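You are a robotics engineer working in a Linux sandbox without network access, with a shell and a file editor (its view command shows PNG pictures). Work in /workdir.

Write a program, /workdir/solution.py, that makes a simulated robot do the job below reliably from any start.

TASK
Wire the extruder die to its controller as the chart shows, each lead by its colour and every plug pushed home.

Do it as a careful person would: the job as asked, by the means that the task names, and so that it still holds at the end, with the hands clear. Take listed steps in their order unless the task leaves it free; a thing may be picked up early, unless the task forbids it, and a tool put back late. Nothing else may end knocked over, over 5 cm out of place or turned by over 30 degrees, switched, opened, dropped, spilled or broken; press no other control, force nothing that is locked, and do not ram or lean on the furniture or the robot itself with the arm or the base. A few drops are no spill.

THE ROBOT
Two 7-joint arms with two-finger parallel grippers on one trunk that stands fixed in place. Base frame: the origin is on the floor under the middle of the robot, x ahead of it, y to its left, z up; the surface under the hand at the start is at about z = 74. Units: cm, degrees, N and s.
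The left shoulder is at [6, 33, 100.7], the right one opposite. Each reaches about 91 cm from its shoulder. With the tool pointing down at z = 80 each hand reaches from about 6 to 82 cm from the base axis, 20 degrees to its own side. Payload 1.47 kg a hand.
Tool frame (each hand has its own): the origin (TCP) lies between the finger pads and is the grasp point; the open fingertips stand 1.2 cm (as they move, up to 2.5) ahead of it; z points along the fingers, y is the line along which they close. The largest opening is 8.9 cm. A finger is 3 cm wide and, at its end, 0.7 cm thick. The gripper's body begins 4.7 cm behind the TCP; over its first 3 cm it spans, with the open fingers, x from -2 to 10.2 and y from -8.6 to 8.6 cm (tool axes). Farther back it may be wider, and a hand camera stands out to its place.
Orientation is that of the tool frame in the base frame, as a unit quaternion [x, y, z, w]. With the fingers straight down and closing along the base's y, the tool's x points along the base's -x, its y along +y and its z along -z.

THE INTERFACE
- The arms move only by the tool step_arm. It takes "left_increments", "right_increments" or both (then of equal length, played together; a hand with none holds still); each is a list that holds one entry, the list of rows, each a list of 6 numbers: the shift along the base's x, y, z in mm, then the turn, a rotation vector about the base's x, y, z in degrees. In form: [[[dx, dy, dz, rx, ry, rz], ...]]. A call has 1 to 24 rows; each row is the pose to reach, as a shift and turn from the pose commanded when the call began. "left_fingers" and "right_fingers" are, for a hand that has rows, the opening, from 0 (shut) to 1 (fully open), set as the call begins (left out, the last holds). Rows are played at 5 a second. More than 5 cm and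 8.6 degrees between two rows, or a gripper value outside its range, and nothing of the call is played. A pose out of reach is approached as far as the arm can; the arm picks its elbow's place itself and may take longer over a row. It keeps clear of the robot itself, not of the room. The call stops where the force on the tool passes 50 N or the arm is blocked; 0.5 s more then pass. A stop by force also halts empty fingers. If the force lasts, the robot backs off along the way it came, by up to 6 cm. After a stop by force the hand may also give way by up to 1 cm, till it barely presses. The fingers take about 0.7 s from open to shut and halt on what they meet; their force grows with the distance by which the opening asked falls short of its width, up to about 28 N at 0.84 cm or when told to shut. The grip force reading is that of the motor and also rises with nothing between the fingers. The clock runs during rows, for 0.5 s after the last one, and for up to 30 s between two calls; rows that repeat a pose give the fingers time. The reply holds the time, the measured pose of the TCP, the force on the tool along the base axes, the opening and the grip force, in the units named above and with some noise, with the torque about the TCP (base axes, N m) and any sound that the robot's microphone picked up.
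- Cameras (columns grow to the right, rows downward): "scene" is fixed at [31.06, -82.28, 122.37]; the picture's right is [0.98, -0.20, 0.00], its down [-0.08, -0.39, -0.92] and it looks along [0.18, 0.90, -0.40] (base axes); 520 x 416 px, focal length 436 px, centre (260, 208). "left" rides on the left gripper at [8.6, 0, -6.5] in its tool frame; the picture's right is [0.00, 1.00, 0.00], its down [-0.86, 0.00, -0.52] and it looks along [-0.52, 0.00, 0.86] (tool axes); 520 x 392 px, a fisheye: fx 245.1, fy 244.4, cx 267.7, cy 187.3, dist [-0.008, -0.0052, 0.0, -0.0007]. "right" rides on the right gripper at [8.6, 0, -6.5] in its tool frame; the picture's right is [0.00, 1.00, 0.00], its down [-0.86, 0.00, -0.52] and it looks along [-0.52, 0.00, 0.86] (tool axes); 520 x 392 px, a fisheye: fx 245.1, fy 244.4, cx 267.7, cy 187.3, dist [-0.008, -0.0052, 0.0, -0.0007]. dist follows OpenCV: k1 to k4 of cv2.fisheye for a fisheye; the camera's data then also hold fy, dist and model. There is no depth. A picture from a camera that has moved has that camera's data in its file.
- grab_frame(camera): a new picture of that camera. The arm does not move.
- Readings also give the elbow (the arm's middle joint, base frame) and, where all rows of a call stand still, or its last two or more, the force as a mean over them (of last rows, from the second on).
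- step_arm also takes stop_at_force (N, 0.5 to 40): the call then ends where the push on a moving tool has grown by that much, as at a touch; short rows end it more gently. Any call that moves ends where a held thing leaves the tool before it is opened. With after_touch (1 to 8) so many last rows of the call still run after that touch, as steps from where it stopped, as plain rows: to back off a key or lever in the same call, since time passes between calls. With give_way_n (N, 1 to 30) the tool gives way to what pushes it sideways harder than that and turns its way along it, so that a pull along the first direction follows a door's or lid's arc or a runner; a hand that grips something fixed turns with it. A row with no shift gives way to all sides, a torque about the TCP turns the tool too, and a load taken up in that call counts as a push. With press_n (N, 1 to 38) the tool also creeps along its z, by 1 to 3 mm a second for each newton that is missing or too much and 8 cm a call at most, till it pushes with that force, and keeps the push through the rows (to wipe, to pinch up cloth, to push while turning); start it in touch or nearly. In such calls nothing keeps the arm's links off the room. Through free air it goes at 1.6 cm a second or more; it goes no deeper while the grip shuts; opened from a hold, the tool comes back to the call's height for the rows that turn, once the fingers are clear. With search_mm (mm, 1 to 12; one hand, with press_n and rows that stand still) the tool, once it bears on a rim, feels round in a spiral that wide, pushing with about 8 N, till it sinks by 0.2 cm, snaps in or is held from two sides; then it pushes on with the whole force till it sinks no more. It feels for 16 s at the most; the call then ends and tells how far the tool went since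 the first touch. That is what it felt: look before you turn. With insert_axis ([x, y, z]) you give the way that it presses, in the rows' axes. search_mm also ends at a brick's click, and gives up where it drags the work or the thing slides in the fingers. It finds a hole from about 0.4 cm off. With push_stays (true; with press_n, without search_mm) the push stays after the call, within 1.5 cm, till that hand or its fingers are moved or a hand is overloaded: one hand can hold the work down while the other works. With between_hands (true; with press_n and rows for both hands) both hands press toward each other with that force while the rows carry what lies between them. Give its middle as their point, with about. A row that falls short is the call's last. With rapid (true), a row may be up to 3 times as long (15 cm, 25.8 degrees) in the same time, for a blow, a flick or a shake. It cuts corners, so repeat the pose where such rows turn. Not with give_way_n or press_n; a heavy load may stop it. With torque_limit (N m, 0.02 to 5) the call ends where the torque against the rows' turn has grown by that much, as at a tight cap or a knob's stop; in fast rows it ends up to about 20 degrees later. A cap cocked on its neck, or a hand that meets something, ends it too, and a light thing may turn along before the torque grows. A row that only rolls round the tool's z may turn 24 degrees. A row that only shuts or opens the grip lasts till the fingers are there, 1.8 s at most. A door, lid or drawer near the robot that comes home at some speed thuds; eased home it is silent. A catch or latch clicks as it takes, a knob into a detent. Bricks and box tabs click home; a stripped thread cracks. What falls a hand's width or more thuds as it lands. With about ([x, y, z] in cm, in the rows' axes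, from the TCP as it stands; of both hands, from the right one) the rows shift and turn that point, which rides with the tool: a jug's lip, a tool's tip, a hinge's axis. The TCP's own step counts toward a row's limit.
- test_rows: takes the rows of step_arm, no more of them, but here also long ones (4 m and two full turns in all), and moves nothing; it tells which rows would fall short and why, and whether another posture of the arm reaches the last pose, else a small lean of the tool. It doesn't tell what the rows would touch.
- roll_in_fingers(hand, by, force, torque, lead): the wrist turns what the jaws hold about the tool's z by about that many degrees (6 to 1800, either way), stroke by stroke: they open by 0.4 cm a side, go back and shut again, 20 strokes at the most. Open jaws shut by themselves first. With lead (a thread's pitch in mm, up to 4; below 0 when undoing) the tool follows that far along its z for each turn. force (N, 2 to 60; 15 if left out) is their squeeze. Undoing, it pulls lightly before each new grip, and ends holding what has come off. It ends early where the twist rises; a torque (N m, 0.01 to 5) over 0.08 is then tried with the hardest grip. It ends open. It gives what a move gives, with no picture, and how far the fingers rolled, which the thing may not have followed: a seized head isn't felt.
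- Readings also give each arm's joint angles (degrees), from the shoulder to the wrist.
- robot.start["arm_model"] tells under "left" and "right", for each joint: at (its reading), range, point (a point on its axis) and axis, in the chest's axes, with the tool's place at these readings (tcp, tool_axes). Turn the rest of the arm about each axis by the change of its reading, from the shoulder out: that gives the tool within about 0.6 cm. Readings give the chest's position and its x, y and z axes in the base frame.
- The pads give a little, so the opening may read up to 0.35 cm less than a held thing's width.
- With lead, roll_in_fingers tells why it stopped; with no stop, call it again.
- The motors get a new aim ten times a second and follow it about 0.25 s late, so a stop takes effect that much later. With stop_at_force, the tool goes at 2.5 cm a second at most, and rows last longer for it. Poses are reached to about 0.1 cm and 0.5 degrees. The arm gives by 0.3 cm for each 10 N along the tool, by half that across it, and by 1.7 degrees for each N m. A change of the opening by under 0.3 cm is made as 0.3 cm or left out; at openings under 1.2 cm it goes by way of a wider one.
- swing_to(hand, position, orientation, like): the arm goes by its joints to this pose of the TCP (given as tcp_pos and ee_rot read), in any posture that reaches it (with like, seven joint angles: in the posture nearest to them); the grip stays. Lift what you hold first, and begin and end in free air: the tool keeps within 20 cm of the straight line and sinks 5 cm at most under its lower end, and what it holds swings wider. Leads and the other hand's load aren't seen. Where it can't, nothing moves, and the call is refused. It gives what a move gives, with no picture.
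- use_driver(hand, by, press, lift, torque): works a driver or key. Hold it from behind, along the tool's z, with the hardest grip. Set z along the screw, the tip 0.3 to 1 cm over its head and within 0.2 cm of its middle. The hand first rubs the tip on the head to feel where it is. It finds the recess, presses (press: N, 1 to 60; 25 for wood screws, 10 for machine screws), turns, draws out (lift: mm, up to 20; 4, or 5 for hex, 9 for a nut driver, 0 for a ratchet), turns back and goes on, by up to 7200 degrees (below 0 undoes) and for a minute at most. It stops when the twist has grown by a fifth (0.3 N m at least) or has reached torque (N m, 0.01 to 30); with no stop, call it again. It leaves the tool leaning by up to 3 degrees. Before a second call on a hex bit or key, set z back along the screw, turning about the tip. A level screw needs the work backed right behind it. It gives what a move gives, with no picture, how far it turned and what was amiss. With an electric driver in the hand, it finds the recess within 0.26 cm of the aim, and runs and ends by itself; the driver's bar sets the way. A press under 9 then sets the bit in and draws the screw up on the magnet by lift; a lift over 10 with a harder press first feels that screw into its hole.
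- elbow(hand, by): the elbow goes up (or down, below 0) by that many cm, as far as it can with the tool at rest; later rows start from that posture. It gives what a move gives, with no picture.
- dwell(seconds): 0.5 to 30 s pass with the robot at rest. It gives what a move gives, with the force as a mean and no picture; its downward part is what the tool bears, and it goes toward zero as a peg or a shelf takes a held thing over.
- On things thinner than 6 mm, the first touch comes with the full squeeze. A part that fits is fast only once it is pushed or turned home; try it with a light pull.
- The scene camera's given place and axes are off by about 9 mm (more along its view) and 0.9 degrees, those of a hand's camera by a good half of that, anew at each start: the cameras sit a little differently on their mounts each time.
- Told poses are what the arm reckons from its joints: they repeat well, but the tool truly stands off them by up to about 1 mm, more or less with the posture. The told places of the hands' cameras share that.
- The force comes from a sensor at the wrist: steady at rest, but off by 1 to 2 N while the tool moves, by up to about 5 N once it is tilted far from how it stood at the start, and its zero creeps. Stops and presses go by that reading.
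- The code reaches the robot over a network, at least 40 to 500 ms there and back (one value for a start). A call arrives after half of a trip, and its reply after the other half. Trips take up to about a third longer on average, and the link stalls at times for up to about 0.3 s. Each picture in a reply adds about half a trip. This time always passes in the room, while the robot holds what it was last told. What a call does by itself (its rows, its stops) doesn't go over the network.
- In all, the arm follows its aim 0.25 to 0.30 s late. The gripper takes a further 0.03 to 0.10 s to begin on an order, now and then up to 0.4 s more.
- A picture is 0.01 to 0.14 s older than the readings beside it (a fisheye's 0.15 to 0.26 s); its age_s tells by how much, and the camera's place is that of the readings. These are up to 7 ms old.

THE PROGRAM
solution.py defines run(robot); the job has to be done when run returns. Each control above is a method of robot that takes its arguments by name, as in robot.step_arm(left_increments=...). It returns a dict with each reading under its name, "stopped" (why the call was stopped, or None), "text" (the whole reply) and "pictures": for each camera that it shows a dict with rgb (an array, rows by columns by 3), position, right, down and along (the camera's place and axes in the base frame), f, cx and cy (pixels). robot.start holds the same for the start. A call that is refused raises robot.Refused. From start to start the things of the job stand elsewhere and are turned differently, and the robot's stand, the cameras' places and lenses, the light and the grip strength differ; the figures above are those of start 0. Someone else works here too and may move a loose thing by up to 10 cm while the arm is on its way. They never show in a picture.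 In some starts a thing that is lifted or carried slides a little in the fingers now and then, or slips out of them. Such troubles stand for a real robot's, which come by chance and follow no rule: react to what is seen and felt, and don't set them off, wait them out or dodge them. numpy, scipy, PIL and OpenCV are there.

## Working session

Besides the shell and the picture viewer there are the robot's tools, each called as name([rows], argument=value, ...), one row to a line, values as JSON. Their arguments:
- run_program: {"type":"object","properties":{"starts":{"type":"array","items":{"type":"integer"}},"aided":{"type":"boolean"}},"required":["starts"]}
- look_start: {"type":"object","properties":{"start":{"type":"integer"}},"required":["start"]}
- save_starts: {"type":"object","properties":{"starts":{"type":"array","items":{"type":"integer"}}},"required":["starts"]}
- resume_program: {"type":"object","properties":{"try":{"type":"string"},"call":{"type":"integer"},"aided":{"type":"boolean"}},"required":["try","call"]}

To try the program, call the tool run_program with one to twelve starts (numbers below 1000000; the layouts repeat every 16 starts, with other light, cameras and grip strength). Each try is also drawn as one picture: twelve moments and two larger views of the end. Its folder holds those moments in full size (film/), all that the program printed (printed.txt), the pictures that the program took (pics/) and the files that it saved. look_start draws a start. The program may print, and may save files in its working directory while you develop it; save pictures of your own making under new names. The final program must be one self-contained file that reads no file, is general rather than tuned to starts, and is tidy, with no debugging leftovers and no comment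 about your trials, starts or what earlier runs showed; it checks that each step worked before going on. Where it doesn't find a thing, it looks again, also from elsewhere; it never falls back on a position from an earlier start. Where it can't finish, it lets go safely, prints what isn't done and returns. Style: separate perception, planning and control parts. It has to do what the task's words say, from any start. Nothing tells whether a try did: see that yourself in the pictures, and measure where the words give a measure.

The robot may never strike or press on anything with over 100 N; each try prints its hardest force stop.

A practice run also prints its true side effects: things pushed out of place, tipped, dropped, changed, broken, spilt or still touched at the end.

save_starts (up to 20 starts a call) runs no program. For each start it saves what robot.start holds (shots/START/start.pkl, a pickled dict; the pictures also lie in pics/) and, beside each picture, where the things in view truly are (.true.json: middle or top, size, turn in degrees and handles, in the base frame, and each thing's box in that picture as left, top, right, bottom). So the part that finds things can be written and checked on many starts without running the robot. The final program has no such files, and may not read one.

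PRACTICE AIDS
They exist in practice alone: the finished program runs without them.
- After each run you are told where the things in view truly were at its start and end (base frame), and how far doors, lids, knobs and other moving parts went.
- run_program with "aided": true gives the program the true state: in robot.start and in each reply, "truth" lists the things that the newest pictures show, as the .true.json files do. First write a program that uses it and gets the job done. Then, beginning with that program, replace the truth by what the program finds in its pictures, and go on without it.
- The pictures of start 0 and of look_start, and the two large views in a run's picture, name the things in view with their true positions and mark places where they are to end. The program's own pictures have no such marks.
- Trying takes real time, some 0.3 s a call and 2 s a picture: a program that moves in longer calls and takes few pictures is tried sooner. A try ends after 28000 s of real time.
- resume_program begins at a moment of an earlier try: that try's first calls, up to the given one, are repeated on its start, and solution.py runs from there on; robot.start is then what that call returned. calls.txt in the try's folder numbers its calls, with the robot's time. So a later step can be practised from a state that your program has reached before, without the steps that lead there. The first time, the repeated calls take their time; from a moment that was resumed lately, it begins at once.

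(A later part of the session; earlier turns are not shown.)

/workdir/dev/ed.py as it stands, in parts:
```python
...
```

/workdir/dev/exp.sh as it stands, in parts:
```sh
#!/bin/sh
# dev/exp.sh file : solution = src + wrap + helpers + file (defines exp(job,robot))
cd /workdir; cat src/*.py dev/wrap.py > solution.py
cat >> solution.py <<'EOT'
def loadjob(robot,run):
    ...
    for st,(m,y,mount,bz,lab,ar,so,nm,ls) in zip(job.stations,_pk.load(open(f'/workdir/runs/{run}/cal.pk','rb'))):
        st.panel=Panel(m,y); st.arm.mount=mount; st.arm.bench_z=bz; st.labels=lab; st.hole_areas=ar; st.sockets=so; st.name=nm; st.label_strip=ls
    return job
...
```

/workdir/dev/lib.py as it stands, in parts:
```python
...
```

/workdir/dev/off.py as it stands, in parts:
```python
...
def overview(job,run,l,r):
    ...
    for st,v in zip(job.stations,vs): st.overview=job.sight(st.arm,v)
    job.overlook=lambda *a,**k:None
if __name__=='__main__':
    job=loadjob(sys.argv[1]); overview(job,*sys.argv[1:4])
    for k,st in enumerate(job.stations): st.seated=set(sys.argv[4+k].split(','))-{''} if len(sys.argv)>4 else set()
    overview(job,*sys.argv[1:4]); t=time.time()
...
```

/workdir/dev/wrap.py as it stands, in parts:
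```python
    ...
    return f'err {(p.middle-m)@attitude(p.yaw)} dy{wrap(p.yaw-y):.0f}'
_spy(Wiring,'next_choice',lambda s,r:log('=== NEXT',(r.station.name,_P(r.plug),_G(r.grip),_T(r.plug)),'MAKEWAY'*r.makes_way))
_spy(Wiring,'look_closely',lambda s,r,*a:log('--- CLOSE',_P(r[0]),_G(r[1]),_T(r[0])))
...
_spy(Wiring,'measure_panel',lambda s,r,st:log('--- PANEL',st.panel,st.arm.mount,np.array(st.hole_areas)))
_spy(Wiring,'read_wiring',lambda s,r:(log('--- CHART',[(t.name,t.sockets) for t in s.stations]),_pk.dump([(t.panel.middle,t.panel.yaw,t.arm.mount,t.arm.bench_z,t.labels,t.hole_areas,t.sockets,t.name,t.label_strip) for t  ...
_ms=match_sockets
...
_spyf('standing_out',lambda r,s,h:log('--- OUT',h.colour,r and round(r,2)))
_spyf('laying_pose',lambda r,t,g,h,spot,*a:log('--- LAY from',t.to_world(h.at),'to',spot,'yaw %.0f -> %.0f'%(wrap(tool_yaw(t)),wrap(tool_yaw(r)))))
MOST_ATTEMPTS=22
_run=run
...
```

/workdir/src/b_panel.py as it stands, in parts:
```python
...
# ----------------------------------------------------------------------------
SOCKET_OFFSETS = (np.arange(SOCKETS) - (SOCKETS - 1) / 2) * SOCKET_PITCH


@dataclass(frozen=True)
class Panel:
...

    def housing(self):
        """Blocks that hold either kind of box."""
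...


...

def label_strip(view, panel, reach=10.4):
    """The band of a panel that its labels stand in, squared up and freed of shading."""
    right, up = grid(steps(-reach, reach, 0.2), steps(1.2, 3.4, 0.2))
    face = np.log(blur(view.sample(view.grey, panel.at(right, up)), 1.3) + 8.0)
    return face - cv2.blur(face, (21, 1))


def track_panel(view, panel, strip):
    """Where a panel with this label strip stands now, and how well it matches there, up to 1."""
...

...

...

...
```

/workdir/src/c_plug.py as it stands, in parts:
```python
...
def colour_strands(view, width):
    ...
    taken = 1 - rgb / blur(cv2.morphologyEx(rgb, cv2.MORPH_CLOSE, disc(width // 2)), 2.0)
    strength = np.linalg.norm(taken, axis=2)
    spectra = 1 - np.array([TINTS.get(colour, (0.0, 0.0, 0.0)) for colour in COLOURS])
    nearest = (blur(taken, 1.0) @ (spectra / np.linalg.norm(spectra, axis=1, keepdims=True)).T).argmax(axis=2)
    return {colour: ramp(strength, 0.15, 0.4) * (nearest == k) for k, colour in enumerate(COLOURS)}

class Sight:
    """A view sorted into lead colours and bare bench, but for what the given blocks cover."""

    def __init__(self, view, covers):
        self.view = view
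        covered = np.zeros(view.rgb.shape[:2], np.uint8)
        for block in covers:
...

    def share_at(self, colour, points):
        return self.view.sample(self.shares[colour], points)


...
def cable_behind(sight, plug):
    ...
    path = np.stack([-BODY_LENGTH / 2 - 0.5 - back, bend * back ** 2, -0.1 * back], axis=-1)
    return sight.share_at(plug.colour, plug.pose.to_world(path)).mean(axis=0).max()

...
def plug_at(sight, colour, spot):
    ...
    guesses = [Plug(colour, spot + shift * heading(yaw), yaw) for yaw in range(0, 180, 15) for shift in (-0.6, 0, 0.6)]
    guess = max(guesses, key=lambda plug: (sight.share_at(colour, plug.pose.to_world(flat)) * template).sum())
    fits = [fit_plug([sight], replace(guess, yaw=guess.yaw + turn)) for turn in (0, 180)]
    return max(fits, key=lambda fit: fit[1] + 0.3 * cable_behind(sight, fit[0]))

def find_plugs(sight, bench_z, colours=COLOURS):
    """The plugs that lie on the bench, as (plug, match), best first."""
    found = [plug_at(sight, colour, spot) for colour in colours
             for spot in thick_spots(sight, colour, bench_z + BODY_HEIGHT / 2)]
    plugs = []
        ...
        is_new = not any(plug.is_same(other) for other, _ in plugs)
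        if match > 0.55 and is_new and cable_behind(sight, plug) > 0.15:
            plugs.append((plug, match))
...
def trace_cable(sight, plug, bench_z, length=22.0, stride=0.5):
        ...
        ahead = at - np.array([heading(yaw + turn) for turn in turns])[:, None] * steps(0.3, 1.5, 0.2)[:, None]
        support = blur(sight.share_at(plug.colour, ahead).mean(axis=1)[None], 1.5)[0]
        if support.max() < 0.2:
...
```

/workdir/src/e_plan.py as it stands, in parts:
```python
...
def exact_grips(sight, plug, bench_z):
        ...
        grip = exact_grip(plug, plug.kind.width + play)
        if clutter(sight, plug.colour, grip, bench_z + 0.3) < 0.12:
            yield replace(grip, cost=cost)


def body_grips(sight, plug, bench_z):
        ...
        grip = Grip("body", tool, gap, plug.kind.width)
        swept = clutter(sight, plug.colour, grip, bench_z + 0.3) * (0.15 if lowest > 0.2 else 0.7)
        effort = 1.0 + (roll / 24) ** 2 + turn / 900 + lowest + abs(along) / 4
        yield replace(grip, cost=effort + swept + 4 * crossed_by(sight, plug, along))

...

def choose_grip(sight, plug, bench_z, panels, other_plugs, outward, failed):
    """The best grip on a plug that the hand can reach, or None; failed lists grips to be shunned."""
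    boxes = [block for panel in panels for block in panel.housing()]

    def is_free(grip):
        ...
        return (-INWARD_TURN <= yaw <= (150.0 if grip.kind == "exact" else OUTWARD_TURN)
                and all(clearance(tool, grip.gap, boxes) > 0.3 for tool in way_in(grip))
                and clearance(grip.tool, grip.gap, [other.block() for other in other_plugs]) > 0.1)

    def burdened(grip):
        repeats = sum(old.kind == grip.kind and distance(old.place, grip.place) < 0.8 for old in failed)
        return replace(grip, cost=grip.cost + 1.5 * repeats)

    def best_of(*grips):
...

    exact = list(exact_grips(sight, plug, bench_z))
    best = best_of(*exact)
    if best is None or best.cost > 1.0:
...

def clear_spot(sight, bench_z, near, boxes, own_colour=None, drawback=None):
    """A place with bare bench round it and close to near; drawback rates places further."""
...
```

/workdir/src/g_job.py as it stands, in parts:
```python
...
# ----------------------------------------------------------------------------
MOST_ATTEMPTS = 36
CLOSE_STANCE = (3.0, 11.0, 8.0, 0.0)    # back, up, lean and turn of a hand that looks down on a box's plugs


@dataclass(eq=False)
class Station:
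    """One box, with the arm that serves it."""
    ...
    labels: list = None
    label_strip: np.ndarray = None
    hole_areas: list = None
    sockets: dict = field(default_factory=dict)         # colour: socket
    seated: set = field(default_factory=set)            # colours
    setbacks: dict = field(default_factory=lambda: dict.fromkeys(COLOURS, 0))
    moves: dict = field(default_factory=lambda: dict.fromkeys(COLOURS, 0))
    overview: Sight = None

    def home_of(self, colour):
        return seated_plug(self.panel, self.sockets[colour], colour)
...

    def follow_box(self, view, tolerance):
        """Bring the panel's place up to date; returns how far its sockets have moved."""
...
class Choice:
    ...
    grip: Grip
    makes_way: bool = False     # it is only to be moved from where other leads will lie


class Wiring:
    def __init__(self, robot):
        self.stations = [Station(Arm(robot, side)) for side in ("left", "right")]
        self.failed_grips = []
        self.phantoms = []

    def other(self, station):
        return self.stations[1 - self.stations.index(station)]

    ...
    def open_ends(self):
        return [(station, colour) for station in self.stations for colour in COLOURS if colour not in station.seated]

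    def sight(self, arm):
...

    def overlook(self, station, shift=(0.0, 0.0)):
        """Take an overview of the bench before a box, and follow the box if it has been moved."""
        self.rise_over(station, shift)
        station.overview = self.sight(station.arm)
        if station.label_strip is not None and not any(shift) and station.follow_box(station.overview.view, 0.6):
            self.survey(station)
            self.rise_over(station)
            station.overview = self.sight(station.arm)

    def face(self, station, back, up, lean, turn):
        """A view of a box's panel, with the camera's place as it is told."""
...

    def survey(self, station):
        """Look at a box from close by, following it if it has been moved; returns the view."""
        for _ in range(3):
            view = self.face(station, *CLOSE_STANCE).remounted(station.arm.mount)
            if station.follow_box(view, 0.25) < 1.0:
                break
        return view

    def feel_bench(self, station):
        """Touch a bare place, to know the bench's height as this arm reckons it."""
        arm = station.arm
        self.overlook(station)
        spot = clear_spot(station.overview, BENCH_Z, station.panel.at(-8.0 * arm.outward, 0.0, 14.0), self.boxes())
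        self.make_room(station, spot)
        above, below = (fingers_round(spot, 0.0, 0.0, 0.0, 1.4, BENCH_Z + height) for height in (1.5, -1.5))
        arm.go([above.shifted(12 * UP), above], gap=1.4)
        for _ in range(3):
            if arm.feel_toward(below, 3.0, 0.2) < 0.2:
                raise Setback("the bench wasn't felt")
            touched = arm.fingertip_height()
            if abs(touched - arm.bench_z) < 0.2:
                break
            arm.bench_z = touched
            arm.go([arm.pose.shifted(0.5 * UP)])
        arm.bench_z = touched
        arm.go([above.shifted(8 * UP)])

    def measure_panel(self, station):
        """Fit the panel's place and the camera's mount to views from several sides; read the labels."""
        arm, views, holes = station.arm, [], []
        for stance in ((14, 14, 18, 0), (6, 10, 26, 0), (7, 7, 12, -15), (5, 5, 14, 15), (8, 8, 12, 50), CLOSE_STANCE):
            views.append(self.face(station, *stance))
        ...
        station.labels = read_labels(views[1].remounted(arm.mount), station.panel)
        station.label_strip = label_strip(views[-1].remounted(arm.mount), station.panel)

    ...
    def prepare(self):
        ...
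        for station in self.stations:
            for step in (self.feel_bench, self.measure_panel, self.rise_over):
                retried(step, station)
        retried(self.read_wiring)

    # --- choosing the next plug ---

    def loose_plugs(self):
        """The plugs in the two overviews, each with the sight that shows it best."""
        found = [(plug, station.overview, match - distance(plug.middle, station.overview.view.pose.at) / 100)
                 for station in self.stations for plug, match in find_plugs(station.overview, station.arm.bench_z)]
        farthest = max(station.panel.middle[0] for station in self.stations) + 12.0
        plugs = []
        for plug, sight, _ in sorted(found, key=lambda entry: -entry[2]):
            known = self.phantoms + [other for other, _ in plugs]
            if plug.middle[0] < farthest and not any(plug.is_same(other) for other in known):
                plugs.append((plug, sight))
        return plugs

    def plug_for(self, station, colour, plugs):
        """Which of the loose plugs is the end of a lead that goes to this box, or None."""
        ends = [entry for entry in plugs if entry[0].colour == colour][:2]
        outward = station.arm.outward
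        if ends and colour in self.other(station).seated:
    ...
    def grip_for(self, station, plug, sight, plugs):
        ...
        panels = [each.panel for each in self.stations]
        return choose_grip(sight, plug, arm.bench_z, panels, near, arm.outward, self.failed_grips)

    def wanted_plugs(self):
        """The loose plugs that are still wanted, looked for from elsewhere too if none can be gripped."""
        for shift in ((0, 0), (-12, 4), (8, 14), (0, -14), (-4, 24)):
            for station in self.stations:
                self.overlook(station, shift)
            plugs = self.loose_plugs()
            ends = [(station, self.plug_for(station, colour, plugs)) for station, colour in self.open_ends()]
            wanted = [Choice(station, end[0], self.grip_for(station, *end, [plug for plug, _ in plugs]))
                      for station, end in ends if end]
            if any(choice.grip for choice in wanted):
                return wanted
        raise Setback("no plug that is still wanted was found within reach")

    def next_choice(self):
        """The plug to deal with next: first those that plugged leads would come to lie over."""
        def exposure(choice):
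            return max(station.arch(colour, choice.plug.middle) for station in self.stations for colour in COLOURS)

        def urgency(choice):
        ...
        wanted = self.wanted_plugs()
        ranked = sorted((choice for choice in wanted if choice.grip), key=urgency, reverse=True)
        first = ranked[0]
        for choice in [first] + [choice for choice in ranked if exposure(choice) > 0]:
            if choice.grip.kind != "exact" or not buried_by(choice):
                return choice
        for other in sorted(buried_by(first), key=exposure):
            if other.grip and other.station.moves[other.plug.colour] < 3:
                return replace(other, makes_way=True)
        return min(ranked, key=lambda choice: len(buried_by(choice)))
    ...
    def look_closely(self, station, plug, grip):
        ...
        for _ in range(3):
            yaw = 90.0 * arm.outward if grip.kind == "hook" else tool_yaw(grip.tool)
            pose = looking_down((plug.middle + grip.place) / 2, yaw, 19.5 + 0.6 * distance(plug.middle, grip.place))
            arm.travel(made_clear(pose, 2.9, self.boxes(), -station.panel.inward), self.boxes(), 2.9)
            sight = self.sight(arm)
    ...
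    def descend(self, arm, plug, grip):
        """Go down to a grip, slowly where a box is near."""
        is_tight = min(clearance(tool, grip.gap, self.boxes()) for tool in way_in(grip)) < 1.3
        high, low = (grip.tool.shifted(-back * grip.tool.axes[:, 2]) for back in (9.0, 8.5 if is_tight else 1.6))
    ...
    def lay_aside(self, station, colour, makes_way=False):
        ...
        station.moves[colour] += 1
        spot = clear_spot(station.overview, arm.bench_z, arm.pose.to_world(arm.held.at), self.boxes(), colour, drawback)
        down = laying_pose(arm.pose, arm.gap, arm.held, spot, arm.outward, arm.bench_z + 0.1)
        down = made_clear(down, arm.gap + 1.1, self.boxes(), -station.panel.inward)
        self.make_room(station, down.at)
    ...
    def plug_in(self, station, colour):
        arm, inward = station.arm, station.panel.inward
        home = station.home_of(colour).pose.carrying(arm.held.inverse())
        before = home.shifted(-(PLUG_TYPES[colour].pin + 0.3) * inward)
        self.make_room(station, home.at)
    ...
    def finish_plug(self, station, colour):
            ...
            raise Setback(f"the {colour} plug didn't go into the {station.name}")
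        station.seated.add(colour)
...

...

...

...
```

View /tmp/m.png

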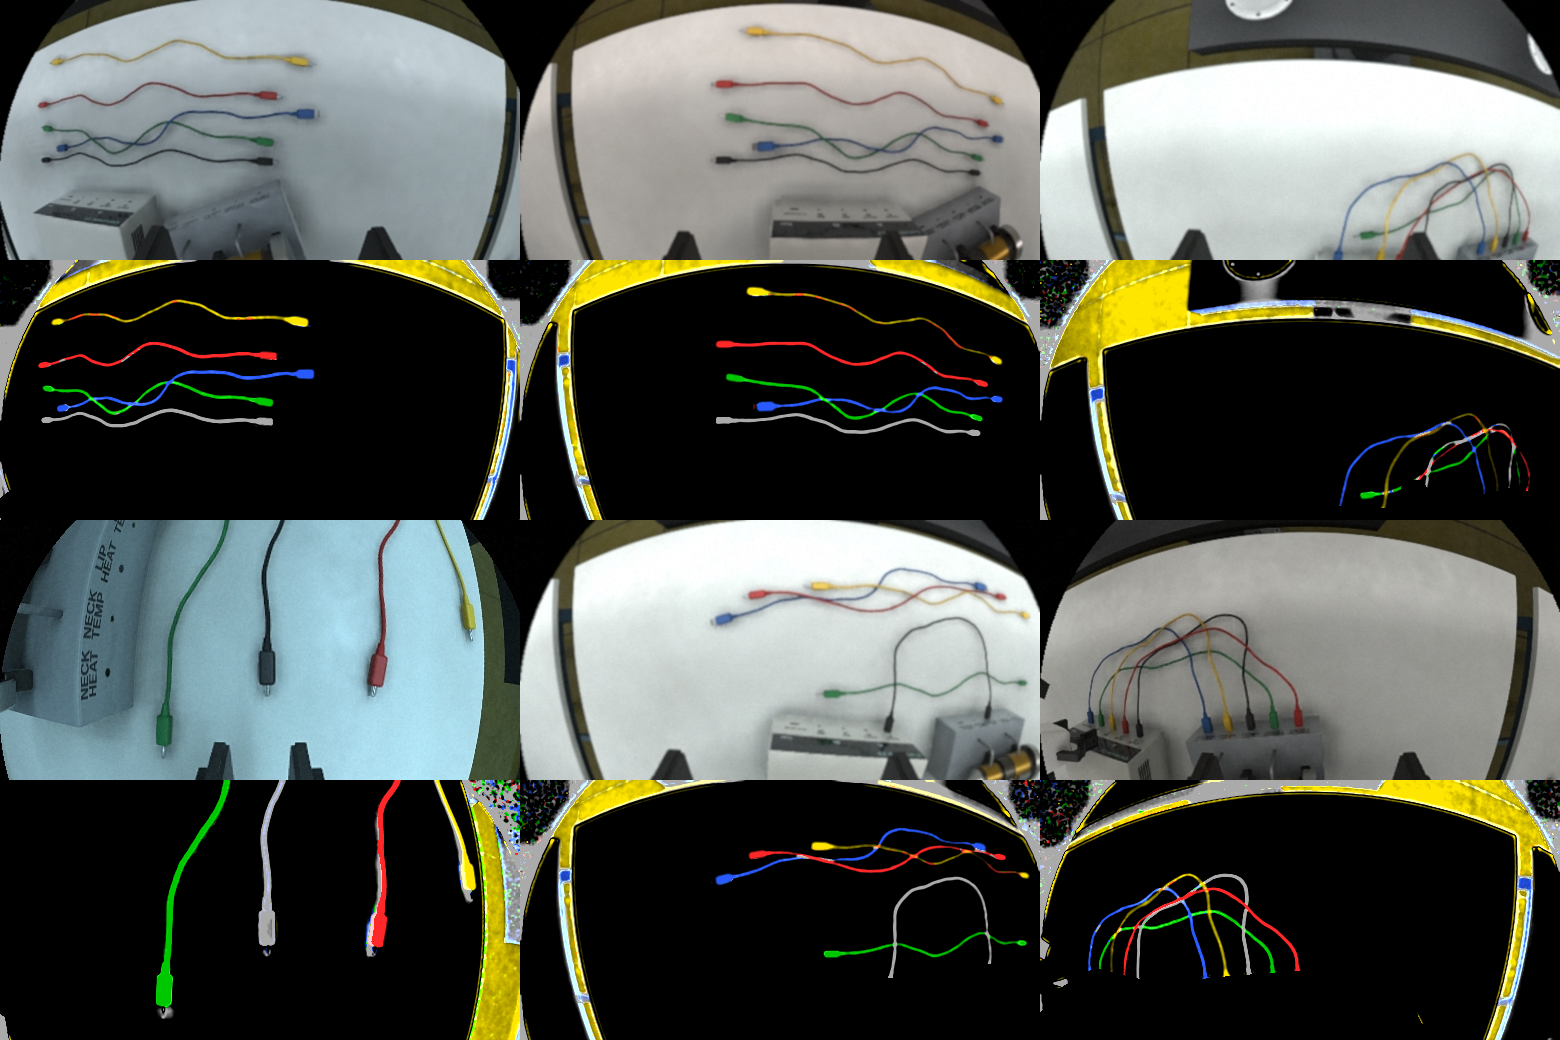

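```bash
cd /workdir && python3 - <<'E'
import sys; sys.path.insert(0,'dev')
from ed import sub
# ---------------- perception
sub('c','''    strength = np.linalg.norm(taken, axis=2)
''','''    strength = ramp(taken.max(axis=2), 0.1, 0.25)
''')
sub('c','ramp(strength, 0.15, 0.4) * (nearest == k)','strength * (nearest == k)')
sub('c','''    """A view sorted into lead colours and bare bench, but for what the given blocks cover."""
''','''    """A view sorted into lead colours and bare bench, but for what the given blocks cover.

    Its shares keep to the outlines of the plugs; its leads also hold the faintest cables.
    """
''')
sub('c','''    def share_at(self, colour, points):
        return self.view.sample(self.shares[colour], points)
''','''    def lead_at(self, colour, points):
        return self.view.sample(self.leads[colour], points)
''')
sub('c','return sight.share_at(plug.colour, plug.pose.to_world(path))','return sight.lead_at(plug.colour, plug.pose.to_world(path))')
sub('c','''    guess = max(guesses, key=lambda plug: (sight.share_at(colour, plug.pose.to_world(flat)) * template).sum())
''','''    share = sight.shares[colour]
    guess = max(guesses, key=lambda plug: (sight.view.sample(share, plug.pose.to_world(flat)) * template).sum())
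''')
sub('c','blur(sight.share_at(plug.colour, ahead)','blur(sight.lead_at(plug.colour, ahead)')
sub('c','cable_behind(sight, plug) > 0.15','cable_behind(sight, plug) > 0.3')
sub('c','''def find_plugs(sight, bench_z, colours=COLOURS):''','''def find_plugs(sight, bench_z):''')
sub('c','for colour in colours\n','for colour in COLOURS\n')

s=open('src/b_panel.py').read()
s=s[:s.index('def track_panel')]+'''def match_panel(view, panel, strip):
    """Where near its place a panel with this label strip stands, and how well it matches there, up to 1."""
    def unlikeness(x):
        seen = label_strip(view, panel.moved(x[0], x[1], 5.0 * x[2]))
        return -cv2.matchTemplate(seen, strip, cv2.TM_CCOEFF_NORMED).item()

    fit = minimize(unlikeness, np.zeros(3), method="Nelder-Mead",
                   options={"initial_simplex": np.eye(4, 3) * 0.25, "xatol": 0.01, "fatol": 0.01})
    return panel.moved(fit.x[0], fit.x[1], 5.0 * fit.x[2]), -fit.fun


def track_panel(view, panel, strip, reach=12.0):
    """The same for a panel that may have been moved by as much as reach."""
    def likenesses(guess):
        return cv2.matchTemplate(label_strip(view, guess, reach), strip, cv2.TM_CCOEFF_NORMED)

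    nearby = match_panel(view, panel, strip)
    if nearby[1] > 0.9:
        return nearby
    guesses = (panel.moved(0.0, out, turn) for out in steps(-reach, reach, 0.3) for turn in steps(-30, 30, 2.5))
    guess = max(guesses, key=lambda guess: likenesses(guess).max())
    farther = match_panel(view, guess.moved(STRIP_CELL * likenesses(guess).argmax() - reach), strip)
    return max(nearby, farther, key=lambda match: match[1])


'''
open('src/b_panel.py','w').write(s)
sub('b','''

def label_strip(view, panel, reach=10.4):
    """The band of a panel that its labels stand in, squared up and freed of shading."""
    right, up = grid(steps(-reach, reach, 0.2), steps(1.2, 3.4, 0.2))
''','''
def label_strip(view, panel, margin=0.0):
    """The band of a panel that its labels stand in, squared up and freed of shading."""
    right, up = grid(steps(-10.4 - margin, 10.4 + margin, STRIP_CELL), steps(1.2, 3.4, STRIP_CELL))
''')
sub('b','''SOCKET_OFFSETS = (np.arange(SOCKETS) - (SOCKETS - 1) / 2) * SOCKET_PITCH
''','''SOCKET_OFFSETS = (np.arange(SOCKETS) - (SOCKETS - 1) / 2) * SOCKET_PITCH
STRIP_CELL = 0.2
''')
sub('b','''    def housing(self):''','''    def moved(self, right, out=0.0, turn=0.0):
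        return Panel(self.at(right, 0.0, out), self.yaw + turn)

    def offset_to(self, other):
        """How far its sockets lie from those of another panel, at the most."""
        return distance(self.at(SOCKET_OFFSETS), other.at(SOCKET_OFFSETS)).max()

    def housing(self):''')

# ---------------- planning
sub('e','''        if clutter(sight, plug.colour, grip, bench_z + 0.3) < 0.12:
            yield replace(grip, cost=cost)
''','''        swept = clutter(sight, plug.colour, grip, bench_z + 0.3)
        yield replace(grip, cost=cost if swept < 0.12 else cost + 1.5 + 4 * swept)
''')
sub('e','''def choose_grip(sight, plug, bench_z, panels, other_plugs, outward, failed):
    """The best grip on a plug that the hand can reach, or None; failed lists grips to be shunned."""
''','''def room_for(grip, obstacles):
    return min(clearance(tool, grip.gap, obstacles) for tool in way_in(grip))


def choose_grip(sight, plug, bench_z, panels, other_plugs, outward, failed, moves):
    """The best grip on a plug that the hand can reach, or None.

    Failed lists grips to be shunned; moves tells how often the plug has been moved already.
    """
''')
sub('e','''                and all(clearance(tool, grip.gap, boxes) > 0.3 for tool in way_in(grip))
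''','''                and room_for(grip, boxes) > 0.3
''')
sub('e','''        return replace(grip, cost=grip.cost + 1.5 * repeats)
''','''        return replace(grip, cost=grip.cost + 1.5 * repeats + 0.6 * moves * (grip.kind != "exact"))
''')
sub('e','''    exact = list(exact_grips(sight, plug, bench_z))
''','''    exact = [grip for grip in exact_grips(sight, plug, bench_z) if grip.cost < 2.0 + moves]
''')
s=open('src/e_plan.py').read()
s=s[:s.index('def clear_spot(')]+'''def clear_spots(sight, bench_z, near, boxes, own_colour=None, drawback=None):
    """Places with bare bench round them and close to near, best first; drawback rates places further."""
    cell = 0.25
    x, y = grid(near[0] + steps(-28, 28, cell), near[1] + steps(-28, 28, cell))
    points = np.stack([x, y, np.full_like(x, bench_z)], axis=-1)
    taken = np.max([lead for colour, lead in sight.leads.items() if colour != own_colour], axis=0)
    if own_colour:
        taken = taken * (cv2.dilate(sight.leads[own_colour], disc(2)) < 0.5)
    free = sight.view.sample(cv2.dilate(np.maximum(taken, 1 - sight.bench), disc(1)), points, 1.0) < 0.3
    room = cv2.distanceTransform(free.astype(np.uint8), cv2.DIST_L2, 5) * cell
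    off_boxes = np.min([block.distance(points) for block in boxes], axis=0)
    merit = np.minimum(room, 3.6) - 0.07 * distance(points, near) - np.maximum(0.0, 9.0 - off_boxes)
    if drawback:
        merit -= drawback(points)
    spots = []
    for _ in range(12):
        spots.append(points.reshape(-1, 3)[merit.argmax()])
        merit[distance(points, spots[-1]) < 2.5] = -np.inf
    return spots


def laying_pose(tool, gap, held, spot, outward, lowest):
    """Where the hand has to go for the plug that it holds to lie on a spot, turned for an exact grip."""
    plug = tool.carrying(held)
    plug_yaw, hand_yaw = (outward_yaw(yaw, outward) for yaw in (yaw_of(plug.axes[:, 0]), tool_yaw(tool)))
    turn = np.clip(plug_yaw, -5.0, 120.0) - plug_yaw
    turn = np.clip(hand_yaw + turn, -INWARD_TURN, OUTWARD_TURN) - hand_yaw
    turned = Pose(tool.at, attitude(outward * turn) @ tool.axes)
    shift = spot - turned.to_world(held.at)
    if np.linalg.norm(held.at) > 4.5:
        turned, shift = tool, (spot - plug.at) * 1.4
    return turned.shifted([*shift[:2], lowest - lowest_point(turned, gap)])


def choose_laying(poses, held, colour, boxes):
    """The first of the poses that leaves room to let go of the held plug and to grip it anew."""
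    def room(tool):
        lying = tool.carrying(held)
        regrip = exact_grip(Plug(colour, lying.at, yaw_of(lying.axes[:, 0])), 2.9)
        return min(1.5, clearance(tool, 2.9, boxes), room_for(regrip, boxes))

    return max(poses, key=room)


def seated_plug(panel, socket, colour):
    return Plug(colour, panel.socket(socket) - BODY_LENGTH / 2 * panel.inward, panel.yaw)


def plugging_pose(home, obstacles):
    """The pose for a plug in its socket that keeps the hand clear of the obstacles, or None.

    A round plug can be rolled for this, and the hand with it.
    """
    in_plug = home.pose.inverse().carrying(exact_grip(home, home.kind.width).tool)
    way = np.array([[0.0, 0.0, 0.0], [0.0, 0.0, 2.5], [-1.6, 0.0, 0.0], [-3.4, 0.0, 0.0]]) @ home.pose.axes.T
    for roll in (0,) if home.kind.flat else (0, 12, -12, 24, -24, 36, -36):
        rolled = Pose(home.middle, attitude(home.yaw, 0.0, roll))
        if all(clearance(rolled.carrying(in_plug).shifted(by), 2.2, obstacles) > 0.3 for by in way):
            return rolled
    return None


def shift_for_room(home, neighbour, side, most):
    """How far a box has to go to its right (side 1) or left to leave room at another's socket."""
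    shifts = steps(0.0, most, 0.25)
    return next((shift for shift in shifts if plugging_pose(home, neighbour.moved(side * shift).housing())), most)


def shoving_pose(panel, side, off):
    """The pose for shut fingers that are to shift a box to its right (side 1) or left, a way off its side."""
    place = panel.at(-side * (BOX_WIDTH / 2 + off), BOX_HEIGHT - SOCKET_HEIGHT - 2.0, -2.5)
    return fingers_round(place, panel.yaw, 20.0, -20.0 * side, 0.0, place[2])


'''
open('src/e_plan.py','w').write(s)

# ---------------- control
sub('g','''CLOSE_STANCE = (3.0, 11.0, 8.0, 0.0)    # back, up, lean and turn of a hand that looks down on a box's plugs
''','''MOST_SHIFT = 4.2            # of a box that stands in the hand's way
FAR_STANCE, CLOSE_STANCE = (14, 14, 18, 0), (3, 11, 8, 0)   # back, up, lean and turn of a hand that faces a panel
''')
sub('g','''    label_strip: np.ndarray = None
''','''    near_strip: np.ndarray = None                       # how the labels look from close by
    far_strip: np.ndarray = None                        # and in the overview
''')
sub('g','''    seated: set = field(default_factory=set)            # colours
''','''    seated: list = field(default_factory=list)          # colours, in the order that they went in
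''')
s=open('src/g_job.py').read()
a=s.index('    def follow_box('); b=s.index('@dataclass(eq=False)\nclass Choice')
s=s[:a]+'''    def is_in_place(self):
        """Whether the overview shows the box as it was."""
        panel, likeness = match_panel(self.overview.view, self.panel, self.far_strip)
        return likeness > 0.8 and panel.offset_to(self.panel) < 0.6

    def follow_box(self, view, tolerance):
        panel, likeness = track_panel(view, self.panel, self.near_strip)
        if likeness > 0.7 and panel.offset_to(self.panel) > tolerance:
            self.panel = panel


'''+s[b:]
a=s.index('    def overlook('); b=s.index('    def face(')
s=s[:a]+'''    def overlook(self, station, shift=(0.0, 0.0)):
        self.rise_over(station, shift)
        station.overview = self.sight(station.arm)

    def note_place(self, station):
        """Keep the look of a box, whose place is known, in a new overview."""
        self.overlook(station)
        station.far_strip = label_strip(station.overview.view, station.panel)

'''+s[b:]
a=s.index('    def survey('); b=s.index('    def measure_panel(')
s=s[:a]+'''    def survey(self, station):
        """Look at a box from ever nearer, following it if it has been moved; returns the last view."""
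        for stance, tolerance in ((FAR_STANCE, 0.6), (CLOSE_STANCE, 0.25)):
            view = self.face(station, *stance).remounted(station.arm.mount)
            station.follow_box(view, tolerance)
        return view

    def feel_bench(self, station):
        """Touch bare places till two agree, to know the bench's height as this arm reckons it."""
        arm, heights = station.arm, []
        self.overlook(station)
        near = station.panel.at(-8.0 * arm.outward, 0.0, 14.0)
        for spot in clear_spots(station.overview, BENCH_Z, near, self.boxes())[:5]:
            above, below = (fingers_round(spot, 0.0, 0.0, 0.0, 1.4, BENCH_Z + height) for height in (1.8, -1.5))
            self.make_room(station, spot)
            arm.go([above.shifted(6.0 * UP), above], gap=1.4)
            if arm.feel_toward(below, 3.0, 0.2) > 0.2:
                heights = sorted(heights + [arm.fingertip_height()])
            arm.go([above.shifted(6.0 * UP)])
            if len(heights) > 1 and heights[1] - heights[0] < 0.15:
                arm.bench_z = np.mean(heights[:2])
                return
        raise Setback("the bench wasn't felt")

'''+s[b:]
open('src/g_job.py','w').write(s)
sub('g','for stance in ((14, 14, 18, 0), (6,','for stance in (FAR_STANCE, (6,')
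sub('g','        station.label_strip = label_strip(views[-1]','        station.near_strip = label_strip(views[-1]')
sub('g','(self.feel_bench, self.measure_panel, self.rise_over)','(self.feel_bench, self.measure_panel, self.note_place)')
sub('g','''        retried(self.read_wiring)
''','''        retried(self.read_wiring)

    def shift_neighbour(self, station, colour):
        """Slide the other box a little aside if it leaves the hand no room at a socket."""
        arm, other = station.arm, self.other(station)
        first_place = other.panel.at(0.0, 0.0, -BOX_DEPTH / 2)
        for _ in range(3):
            most = MOST_SHIFT - distance(other.panel.at(0.0, 0.0, -BOX_DEPTH / 2), first_place)
            shift = shift_for_room(station.home_of(colour), other.panel, arm.outward, max(most, 0.0))
            if shift < 0.2:
                return
            beside, through = (shoving_pose(other.panel, arm.outward, off) for off in (2.0, 0.3 - shift))
            self.make_room(station, through.at)
            arm.travel(beside.shifted(4.0 * UP), self.boxes(), 0.0)
            if arm.feel_toward(beside, 4.0) < 0.3:
                arm.feel_toward(through, 35.0)
            arm.go([beside, beside.shifted(4.0 * UP)], 1.5)
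            self.rise_over(station)
            self.survey(other)
''')
sub('g','''        return choose_grip(sight, plug, arm.bench_z, panels, near, arm.outward, self.failed_grips)
''','''        return choose_grip(sight, plug, arm.bench_z, panels, near, arm.outward, self.failed_grips,
                           station.moves[plug.colour])
''')
s=open('src/g_job.py').read()
a=s.index('    def wanted_plugs('); b=s.index('    def next_choice(')
s=s[:a]+'''    def wanted_plugs(self):
        """The loose plugs that are still wanted, looked for from elsewhere too if none can be gripped."""
        for shift in ((0, 0), (-12, 4), (8, 14), (0, -14), (-4, 24)):
            for station in self.stations:
                self.overlook(station, shift)
                if not any(shift) and not station.is_in_place():
                    self.survey(station)
                    self.note_place(station)
            plugs = self.loose_plugs()
            ends = [(station, self.plug_for(station, colour, plugs)) for station, colour in self.open_ends()]
            wanted = [Choice(station, end[0], self.grip_for(station, *end, [plug for plug, _ in plugs]))
                      for station, end in ends if end]
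            if any(choice.is_promising for choice in wanted):
                return wanted
            self.phantoms.clear()
        return []

'''+s[b:]
open('src/g_job.py','w').write(s)
sub('g','''    makes_way: bool = False     # it is only to be moved from where other leads will lie
''','''    makes_way: bool = False     # it is only to be moved from where other leads will lie

    @property
    def is_promising(self):
        """Whether it is worth a close look, which may show a grip that the overview didn't."""
        return self.station.setbacks[self.plug.colour] < (6 if self.grip else 2)

    @property
    def is_direct(self):
        return self.grip is not None and self.grip.kind == "exact"
''')
sub('g','''        """The plug to deal with next: first those that plugged leads would come to lie over."""''','''        """The plug to deal with next, or None: first those that plugged leads would come to lie over."""''')
sub('g','''        ranked = sorted((choice for choice in wanted if choice.grip), key=urgency, reverse=True)
        first = ranked[0]
        for choice in [first] + [choice for choice in ranked if exposure(choice) > 0]:
            if choice.grip.kind != "exact" or not buried_by(choice):
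                return choice
        for other in sorted(buried_by(first), key=exposure):
            if other.grip and other.station.moves[other.plug.colour] < 3:
''','''        ranked = sorted((choice for choice in wanted if choice.is_promising), key=urgency, reverse=True)
        if not ranked:
            return None
        for choice in ranked[:1] + [choice for choice in ranked if exposure(choice) > 0]:
            if not (choice.is_direct and buried_by(choice)):
                return replace(choice, makes_way=bool(buried_by(choice)))
        for other in sorted(buried_by(ranked[0]), key=exposure):
            if other.is_promising and other.station.moves[other.plug.colour] < 3:
''')
sub('g','''            yaw = 90.0 * arm.outward if grip.kind == "hook" else tool_yaw(grip.tool)
            pose = looking_down((plug.middle + grip.place) / 2, yaw, 19.5 + 0.6 * distance(plug.middle, grip.place))
''','''            yaw = tool_yaw(grip.tool) if grip and grip.kind != "hook" else 90.0 * arm.outward
            place = grip.place if grip else plug.pose.to_world([-6.0, 0.0, 0.0])
            pose = looking_down((plug.middle + place) / 2, yaw, 19.5 + 0.6 * distance(plug.middle, place))
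''')
sub('g','is_tight = min(clearance(tool, grip.gap, self.boxes()) for tool in way_in(grip)) < 1.3','is_tight = room_for(grip, self.boxes()) < 1.3')
sub('g','''        spot = clear_spot(station.overview, arm.bench_z, arm.pose.to_world(arm.held.at), self.boxes(), colour, drawback)
        down = laying_pose(arm.pose, arm.gap, arm.held, spot, arm.outward, arm.bench_z + 0.1)
''','''        near = arm.pose.to_world(arm.held.at)
        spots = clear_spots(station.overview, arm.bench_z, near, self.boxes(), colour, drawback)
        poses = [laying_pose(arm.pose, arm.gap, arm.held, spot, arm.outward, arm.bench_z + 0.1) for spot in spots]
        down = choose_laying(poses, arm.held, colour, self.boxes())
''')
sub('g','''        home = station.home_of(colour).pose.carrying(arm.held.inverse())
''','''        seat = plugging_pose(station.home_of(colour), self.other(station).panel.housing())
        if seat is None:
            raise Setback(f"there is no room for the hand at the {colour} socket of the {station.name}")
        home = seat.carrying(arm.held.inverse())
''')
sub('g','station.seated.add(colour)','station.seated.append(colour)')
sub('g','''    def attempt(self, action''','''    def unplug(self, station, plug):
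        arm = station.arm
        self.make_room(station, plug.middle)
        self.take(arm, plug, exact_grip(plug, plug.kind.width + 1.0))
        station.seated.remove(plug.colour)
        arm.go([arm.pose.shifted(-3.5 * station.panel.inward)], arm.CAREFUL)
        self.lay_aside(station, plug.colour, makes_way=True)

    def attempt(self, action''')
s=open('src/g_job.py').read()
a=s.index('    def wire('); b=s.index('    def withdraw(')
s=s[:a]+'''    def begin_anew(self):
        """Take the plugs out of a box whose last ones can't be got at, for their leads may lie over those."""
        station = self.open_ends()[0][0]
        if station.was_emptied:
            raise Setback("no plug that is still wanted can be found and gripped")
        station.was_emptied = True
        for colour in station.seated[::-1]:
            self.overlook(station)
            self.attempt(self.unplug, station, station.home_of(colour))
        station.setbacks, station.moves = dict.fromkeys(COLOURS, 0), dict.fromkeys(COLOURS, 0)
        self.failed_grips.clear()

    def wire(self):
        """Plug in one end after another, till all ten have been seen to be home."""
        arms = [station.arm for station in self.stations]
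        for station, colour in self.open_ends():
            retried(self.shift_neighbour, station, colour)
        for _ in range(MOST_ATTEMPTS):
            if not self.open_ends() or any(arm.heard_pop for arm in arms):
                for arm in arms:
                    arm.heard_pop = False
                for station in self.stations:
                    retried(self.inspect, station)
            if not self.open_ends():
                if not any(arm.heard_pop for arm in arms):
                    return
            elif choice := retried(self.next_choice):
                self.attempt(self.deal_with, choice.station, choice.plug, choice.grip, choice.makes_way)
            else:
                self.begin_anew()

'''+s[b:]
open('src/g_job.py','w').write(s)
sub('g','''    overview: Sight = None
''','''    overview: Sight = None
    was_emptied: bool = False
''')
sub('g','MOST_ATTEMPTS = 36','MOST_ATTEMPTS = 45')

# ---------------- dev helpers
import re
s=open('dev/wrap.py').read()
s=s.replace("t.name,t.label_strip)","t.name,(t.near_strip,t.far_strip))")
s=s.replace("_spy(Wiring,'next_choice',lambda s,r:log(","_spy(Wiring,'next_choice',lambda s,r:r and log(")
s=s.replace("_spyf('laying_pose',lambda r,t,g,h,spot,*a:log('--- LAY from',t.to_world(h.at),'to',spot,'yaw %.0f -> %.0f'%(wrap(tool_yaw(t)),wrap(tool_yaw(r)))))",
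 "_spyf('choose_laying',lambda r,ps,h,*a:log('--- LAY',[p is r for p in ps].index(True),'to',r.to_world(h.at),'yaw %.0f'%wrap(tool_yaw(r))))\n_spy(Station,'is_in_place',lambda s,r:r or log('>>>','Trying NOTINPLACE',s.name))\n_spy(Wiring,'begin_anew',lambda s,r:log('>>>','ANEW'))")
s=s.replace("MOST_ATTEMPTS=22","MOST_ATTEMPTS=24")
open('dev/wrap.py','w').write(s)
for f in ('dev/exp.sh','dev/off.py'):
    s=open(f).read().replace("st.label_strip=ls","st.near_strip,st.far_strip=ls if isinstance(ls,tuple) else (ls,ls)").replace("st.seated=set(sys.argv[4+k].split(','))-{''} if len(sys.argv)>4 else set()","st.seated=[c for c in sys.argv[4+k].split(',') if c] if len(sys.argv)>4 else []").replace("    job.overlook=lambda *a,**k:None","    job.overlook=lambda *a,**k:None\n    for st in job.stations: st.is_in_place=lambda:True")
    open(f,'w').write(s)
E
sh dev/mk.sh; cd dev; cat > t_shove.py <<'E'
from off import *
job=loadjob('016_start101'); L,R=job.stations
for st in job.stations: st.panel=Panel(st.panel.middle*[1,1,0]+[0,0,78.9],st.panel.yaw)
t=time.time()
for st,c in job.open_ends():
    o=job.other(st); p=plugging_pose(st.home_of(c),o.panel.housing())
    print(st.name,c,p and round(np.degrees(np.arcsin(p.axes[2,1]))),shift_for_room(st.home_of(c),o.panel,st.arm.outward,6.0))
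print(time.time()-t)
for off in (2.0,1.0,0.6,0.3,0):
    p=shoving_pose(R.panel,1,off); print(off,p.at,p.axes[:,2],[round(clearance(p,0.0,[b]),2) for b in job.boxes()],round(clearance(p.shifted(4*UP),0,job.boxes()),2))
E
python3 t_shove.py; python3 off.py 016_start96 $(ls ../runs/016_start96/v05?[lr].png | head -2 | xargs -n1 basename | sed 's/.png//')
```

```text
built dev
die red 0 0.0
die black 0 0.0
die green 0 0.0
die yellow 0 0.0
die blue None 4.0
controller red 0 0.0
controller black 0 0.0
controller green 0 0.0
controller yellow 0 0.0
controller blue 0 0.0
0.03369736671447754
2.0 [62.79  2.83 89.27] [ 0.33 -0.33 -0.88] [np.float64(0.52), np.float64(0.5), np.float64(1.32), np.float64(-0.05)] 0.09
1.0 [62.76  1.84 89.27] [ 0.33 -0.33 -0.88] [np.float64(0.92), np.float64(0.91), np.float64(0.32), np.float64(-0.26)] -0.26
0.6 [62.74  1.44 89.27] [ 0.33 -0.33 -0.88] [np.float64(1.09), np.float64(1.07), np.float64(-0.07), np.float64(-0.26)] -0.26
0.3 [62.73  1.14 89.27] [ 0.33 -0.33 -0.88] [np.float64(1.21), np.float64(1.19), np.float64(-0.29), np.float64(-0.26)] -0.26
0 [62.72  0.84 89.27] [ 0.33 -0.33 -0.88] [np.float64(1.34), np.float64(1.31), np.float64(-0.59), np.float64(-0.39)] -0.39Traceback (most recent call last):
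  File "/workdir/dev/off.py", line 23, in <module>
    job=loadjob(sys.argv[1]); overview(job,*sys.argv[1:4])
                              ~~~~~~~~^^^^^^^^^^^^^^^^^^^^
  File "/workdir/dev/off.py", line 19, in overview
    for st,v in zip(job.stations,vs): st.overview=job.sight(st.arm,v)
                                                  ~~~~~~~~~^^^^^^^^^^
TypeError: Wiring.sight() takes 2 positional arguments but 3 were given
```

```bash
cd /workdir/dev && python3 - <<'E'
s=open('off.py').read()
s=s.replace("    for st,v in zip(job.stations,vs): st.overview=job.sight(st.arm,v)","    for st,v in zip(job.stations,vs):\n        st.arm.mount=np.zeros(6); st.arm.look=lambda v=v:v; st.overview=job.sight(st.arm)")
s=s.replace("    job=loadjob(sys.argv[1]); overview(job,*sys.argv[1:4])\n","    job=loadjob(sys.argv[1])\n")
open('off.py','w').write(s)
E
for r in 96 98; do python3 off.py 016_start$r $(grep -B1 -m2 -A0 "^    track" ../runs/016_start$r/log.txt >/dev/null; grep -B8 -m1 "loose" ../runs/016_start$r/log.txt | grep PIC | awk '{print $3}' | tail -2); done
```

```text
die red [28.3  26.19 74.63] y97 exact gap2.6 c0.00 y97 roll0 [28.37 25.69 74.52]
die black [35.08 23.29 74.63] y98 exact gap2.6 c0.00 y98 roll0 [35.15 22.8  74.52]
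die green [47.98 37.94 74.63] y94 body gap2.4 c1.12 y94 roll0 [47.98 37.94 74.15]
die yellow [30.29 36.85 74.63] y93 exact gap2.6 c0.00 y93 roll0 [30.32 36.35 74.52]
die blue [27.78 18.87 74.63] y94 body gap2.7 c1.66 y94 roll0 [27.78 18.87 74.55]
controller red [ 34.88 -25.41  74.99] y-83 exact gap2.6 c0.00 y-83 roll0 [ 34.82 -24.92  74.87]
controller black [ 42.97 -28.16  74.99] y-81 exact gap2.6 c0.00 y-81 roll0 [ 42.89 -27.66  74.87]
controller green [ 51.87 -13.98  74.99] y-86 hook gap0.0 c2.55 y-5 roll0 [53.26 -8.73 74.8 ]
controller yellow [ 33.39 -15.19  74.99] y-89 exact gap2.6 c0.00 y-89 roll0 [ 33.38 -14.69  74.87]
controller blue [ 38.82 -31.16  74.99] y-78 exact gap2.9 c0.00 y-78 roll0 [ 38.71 -30.67  74.87]
1.8s
-> controller green [ 51.87 -13.98  74.99] y-86 hook gap0.0 c2.55 y-5 roll0 [53.26 -8.73 74.8 ] False
die red [45.94 45.12 74.63] y79 exact gap2.6 c0.00 y79 roll0 [45.85 44.63 74.51]
die black [58.62 49.61 74.63] y89 exact gap2.6 c0.00 y89 roll0 [58.61 49.11 74.51]
die green [64.83 51.65 74.63] y82 body gap2.0 c1.45 y82 roll-10 [65.   52.54 74.38]
die yellow [33.99 38.82 74.63] y95 exact gap2.6 c0.00 y95 roll0 [34.04 38.32 74.51]
die blue [50.92 38.5  74.63] y102 exact gap2.9 c0.00 y102 roll0 [51.02 38.01 74.51]
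controller red [36.35 -4.45 74.59] y-92 body gap2.4 c1.70 y-92 roll0 [36.35 -4.45 74.51]
controller black [58.84 -1.9  74.59] y-106 body gap2.0 c1.22 y-106 roll10 [58.88 -1.91 74.34]
controller green [55.31  1.12 74.59] y-100 body gap2.4 c1.68 y-100 roll0 [55.31  1.12 74.51]
controller yellow [ 38.54 -12.53  74.59] y-88 exact gap2.6 c0.00 y-88 roll0 [ 38.52 -12.03  74.47]
controller blue [ 61.79 -12.15  74.59] y-79 body gap2.7 c1.12 y-79 roll0 [ 61.79 -12.15  74.11]
2.1s
-> controller green [55.31  1.12 74.59] y-100 body gap2.4 c1.68 y-100 roll0 [55.31  1.12 74.51] False
```

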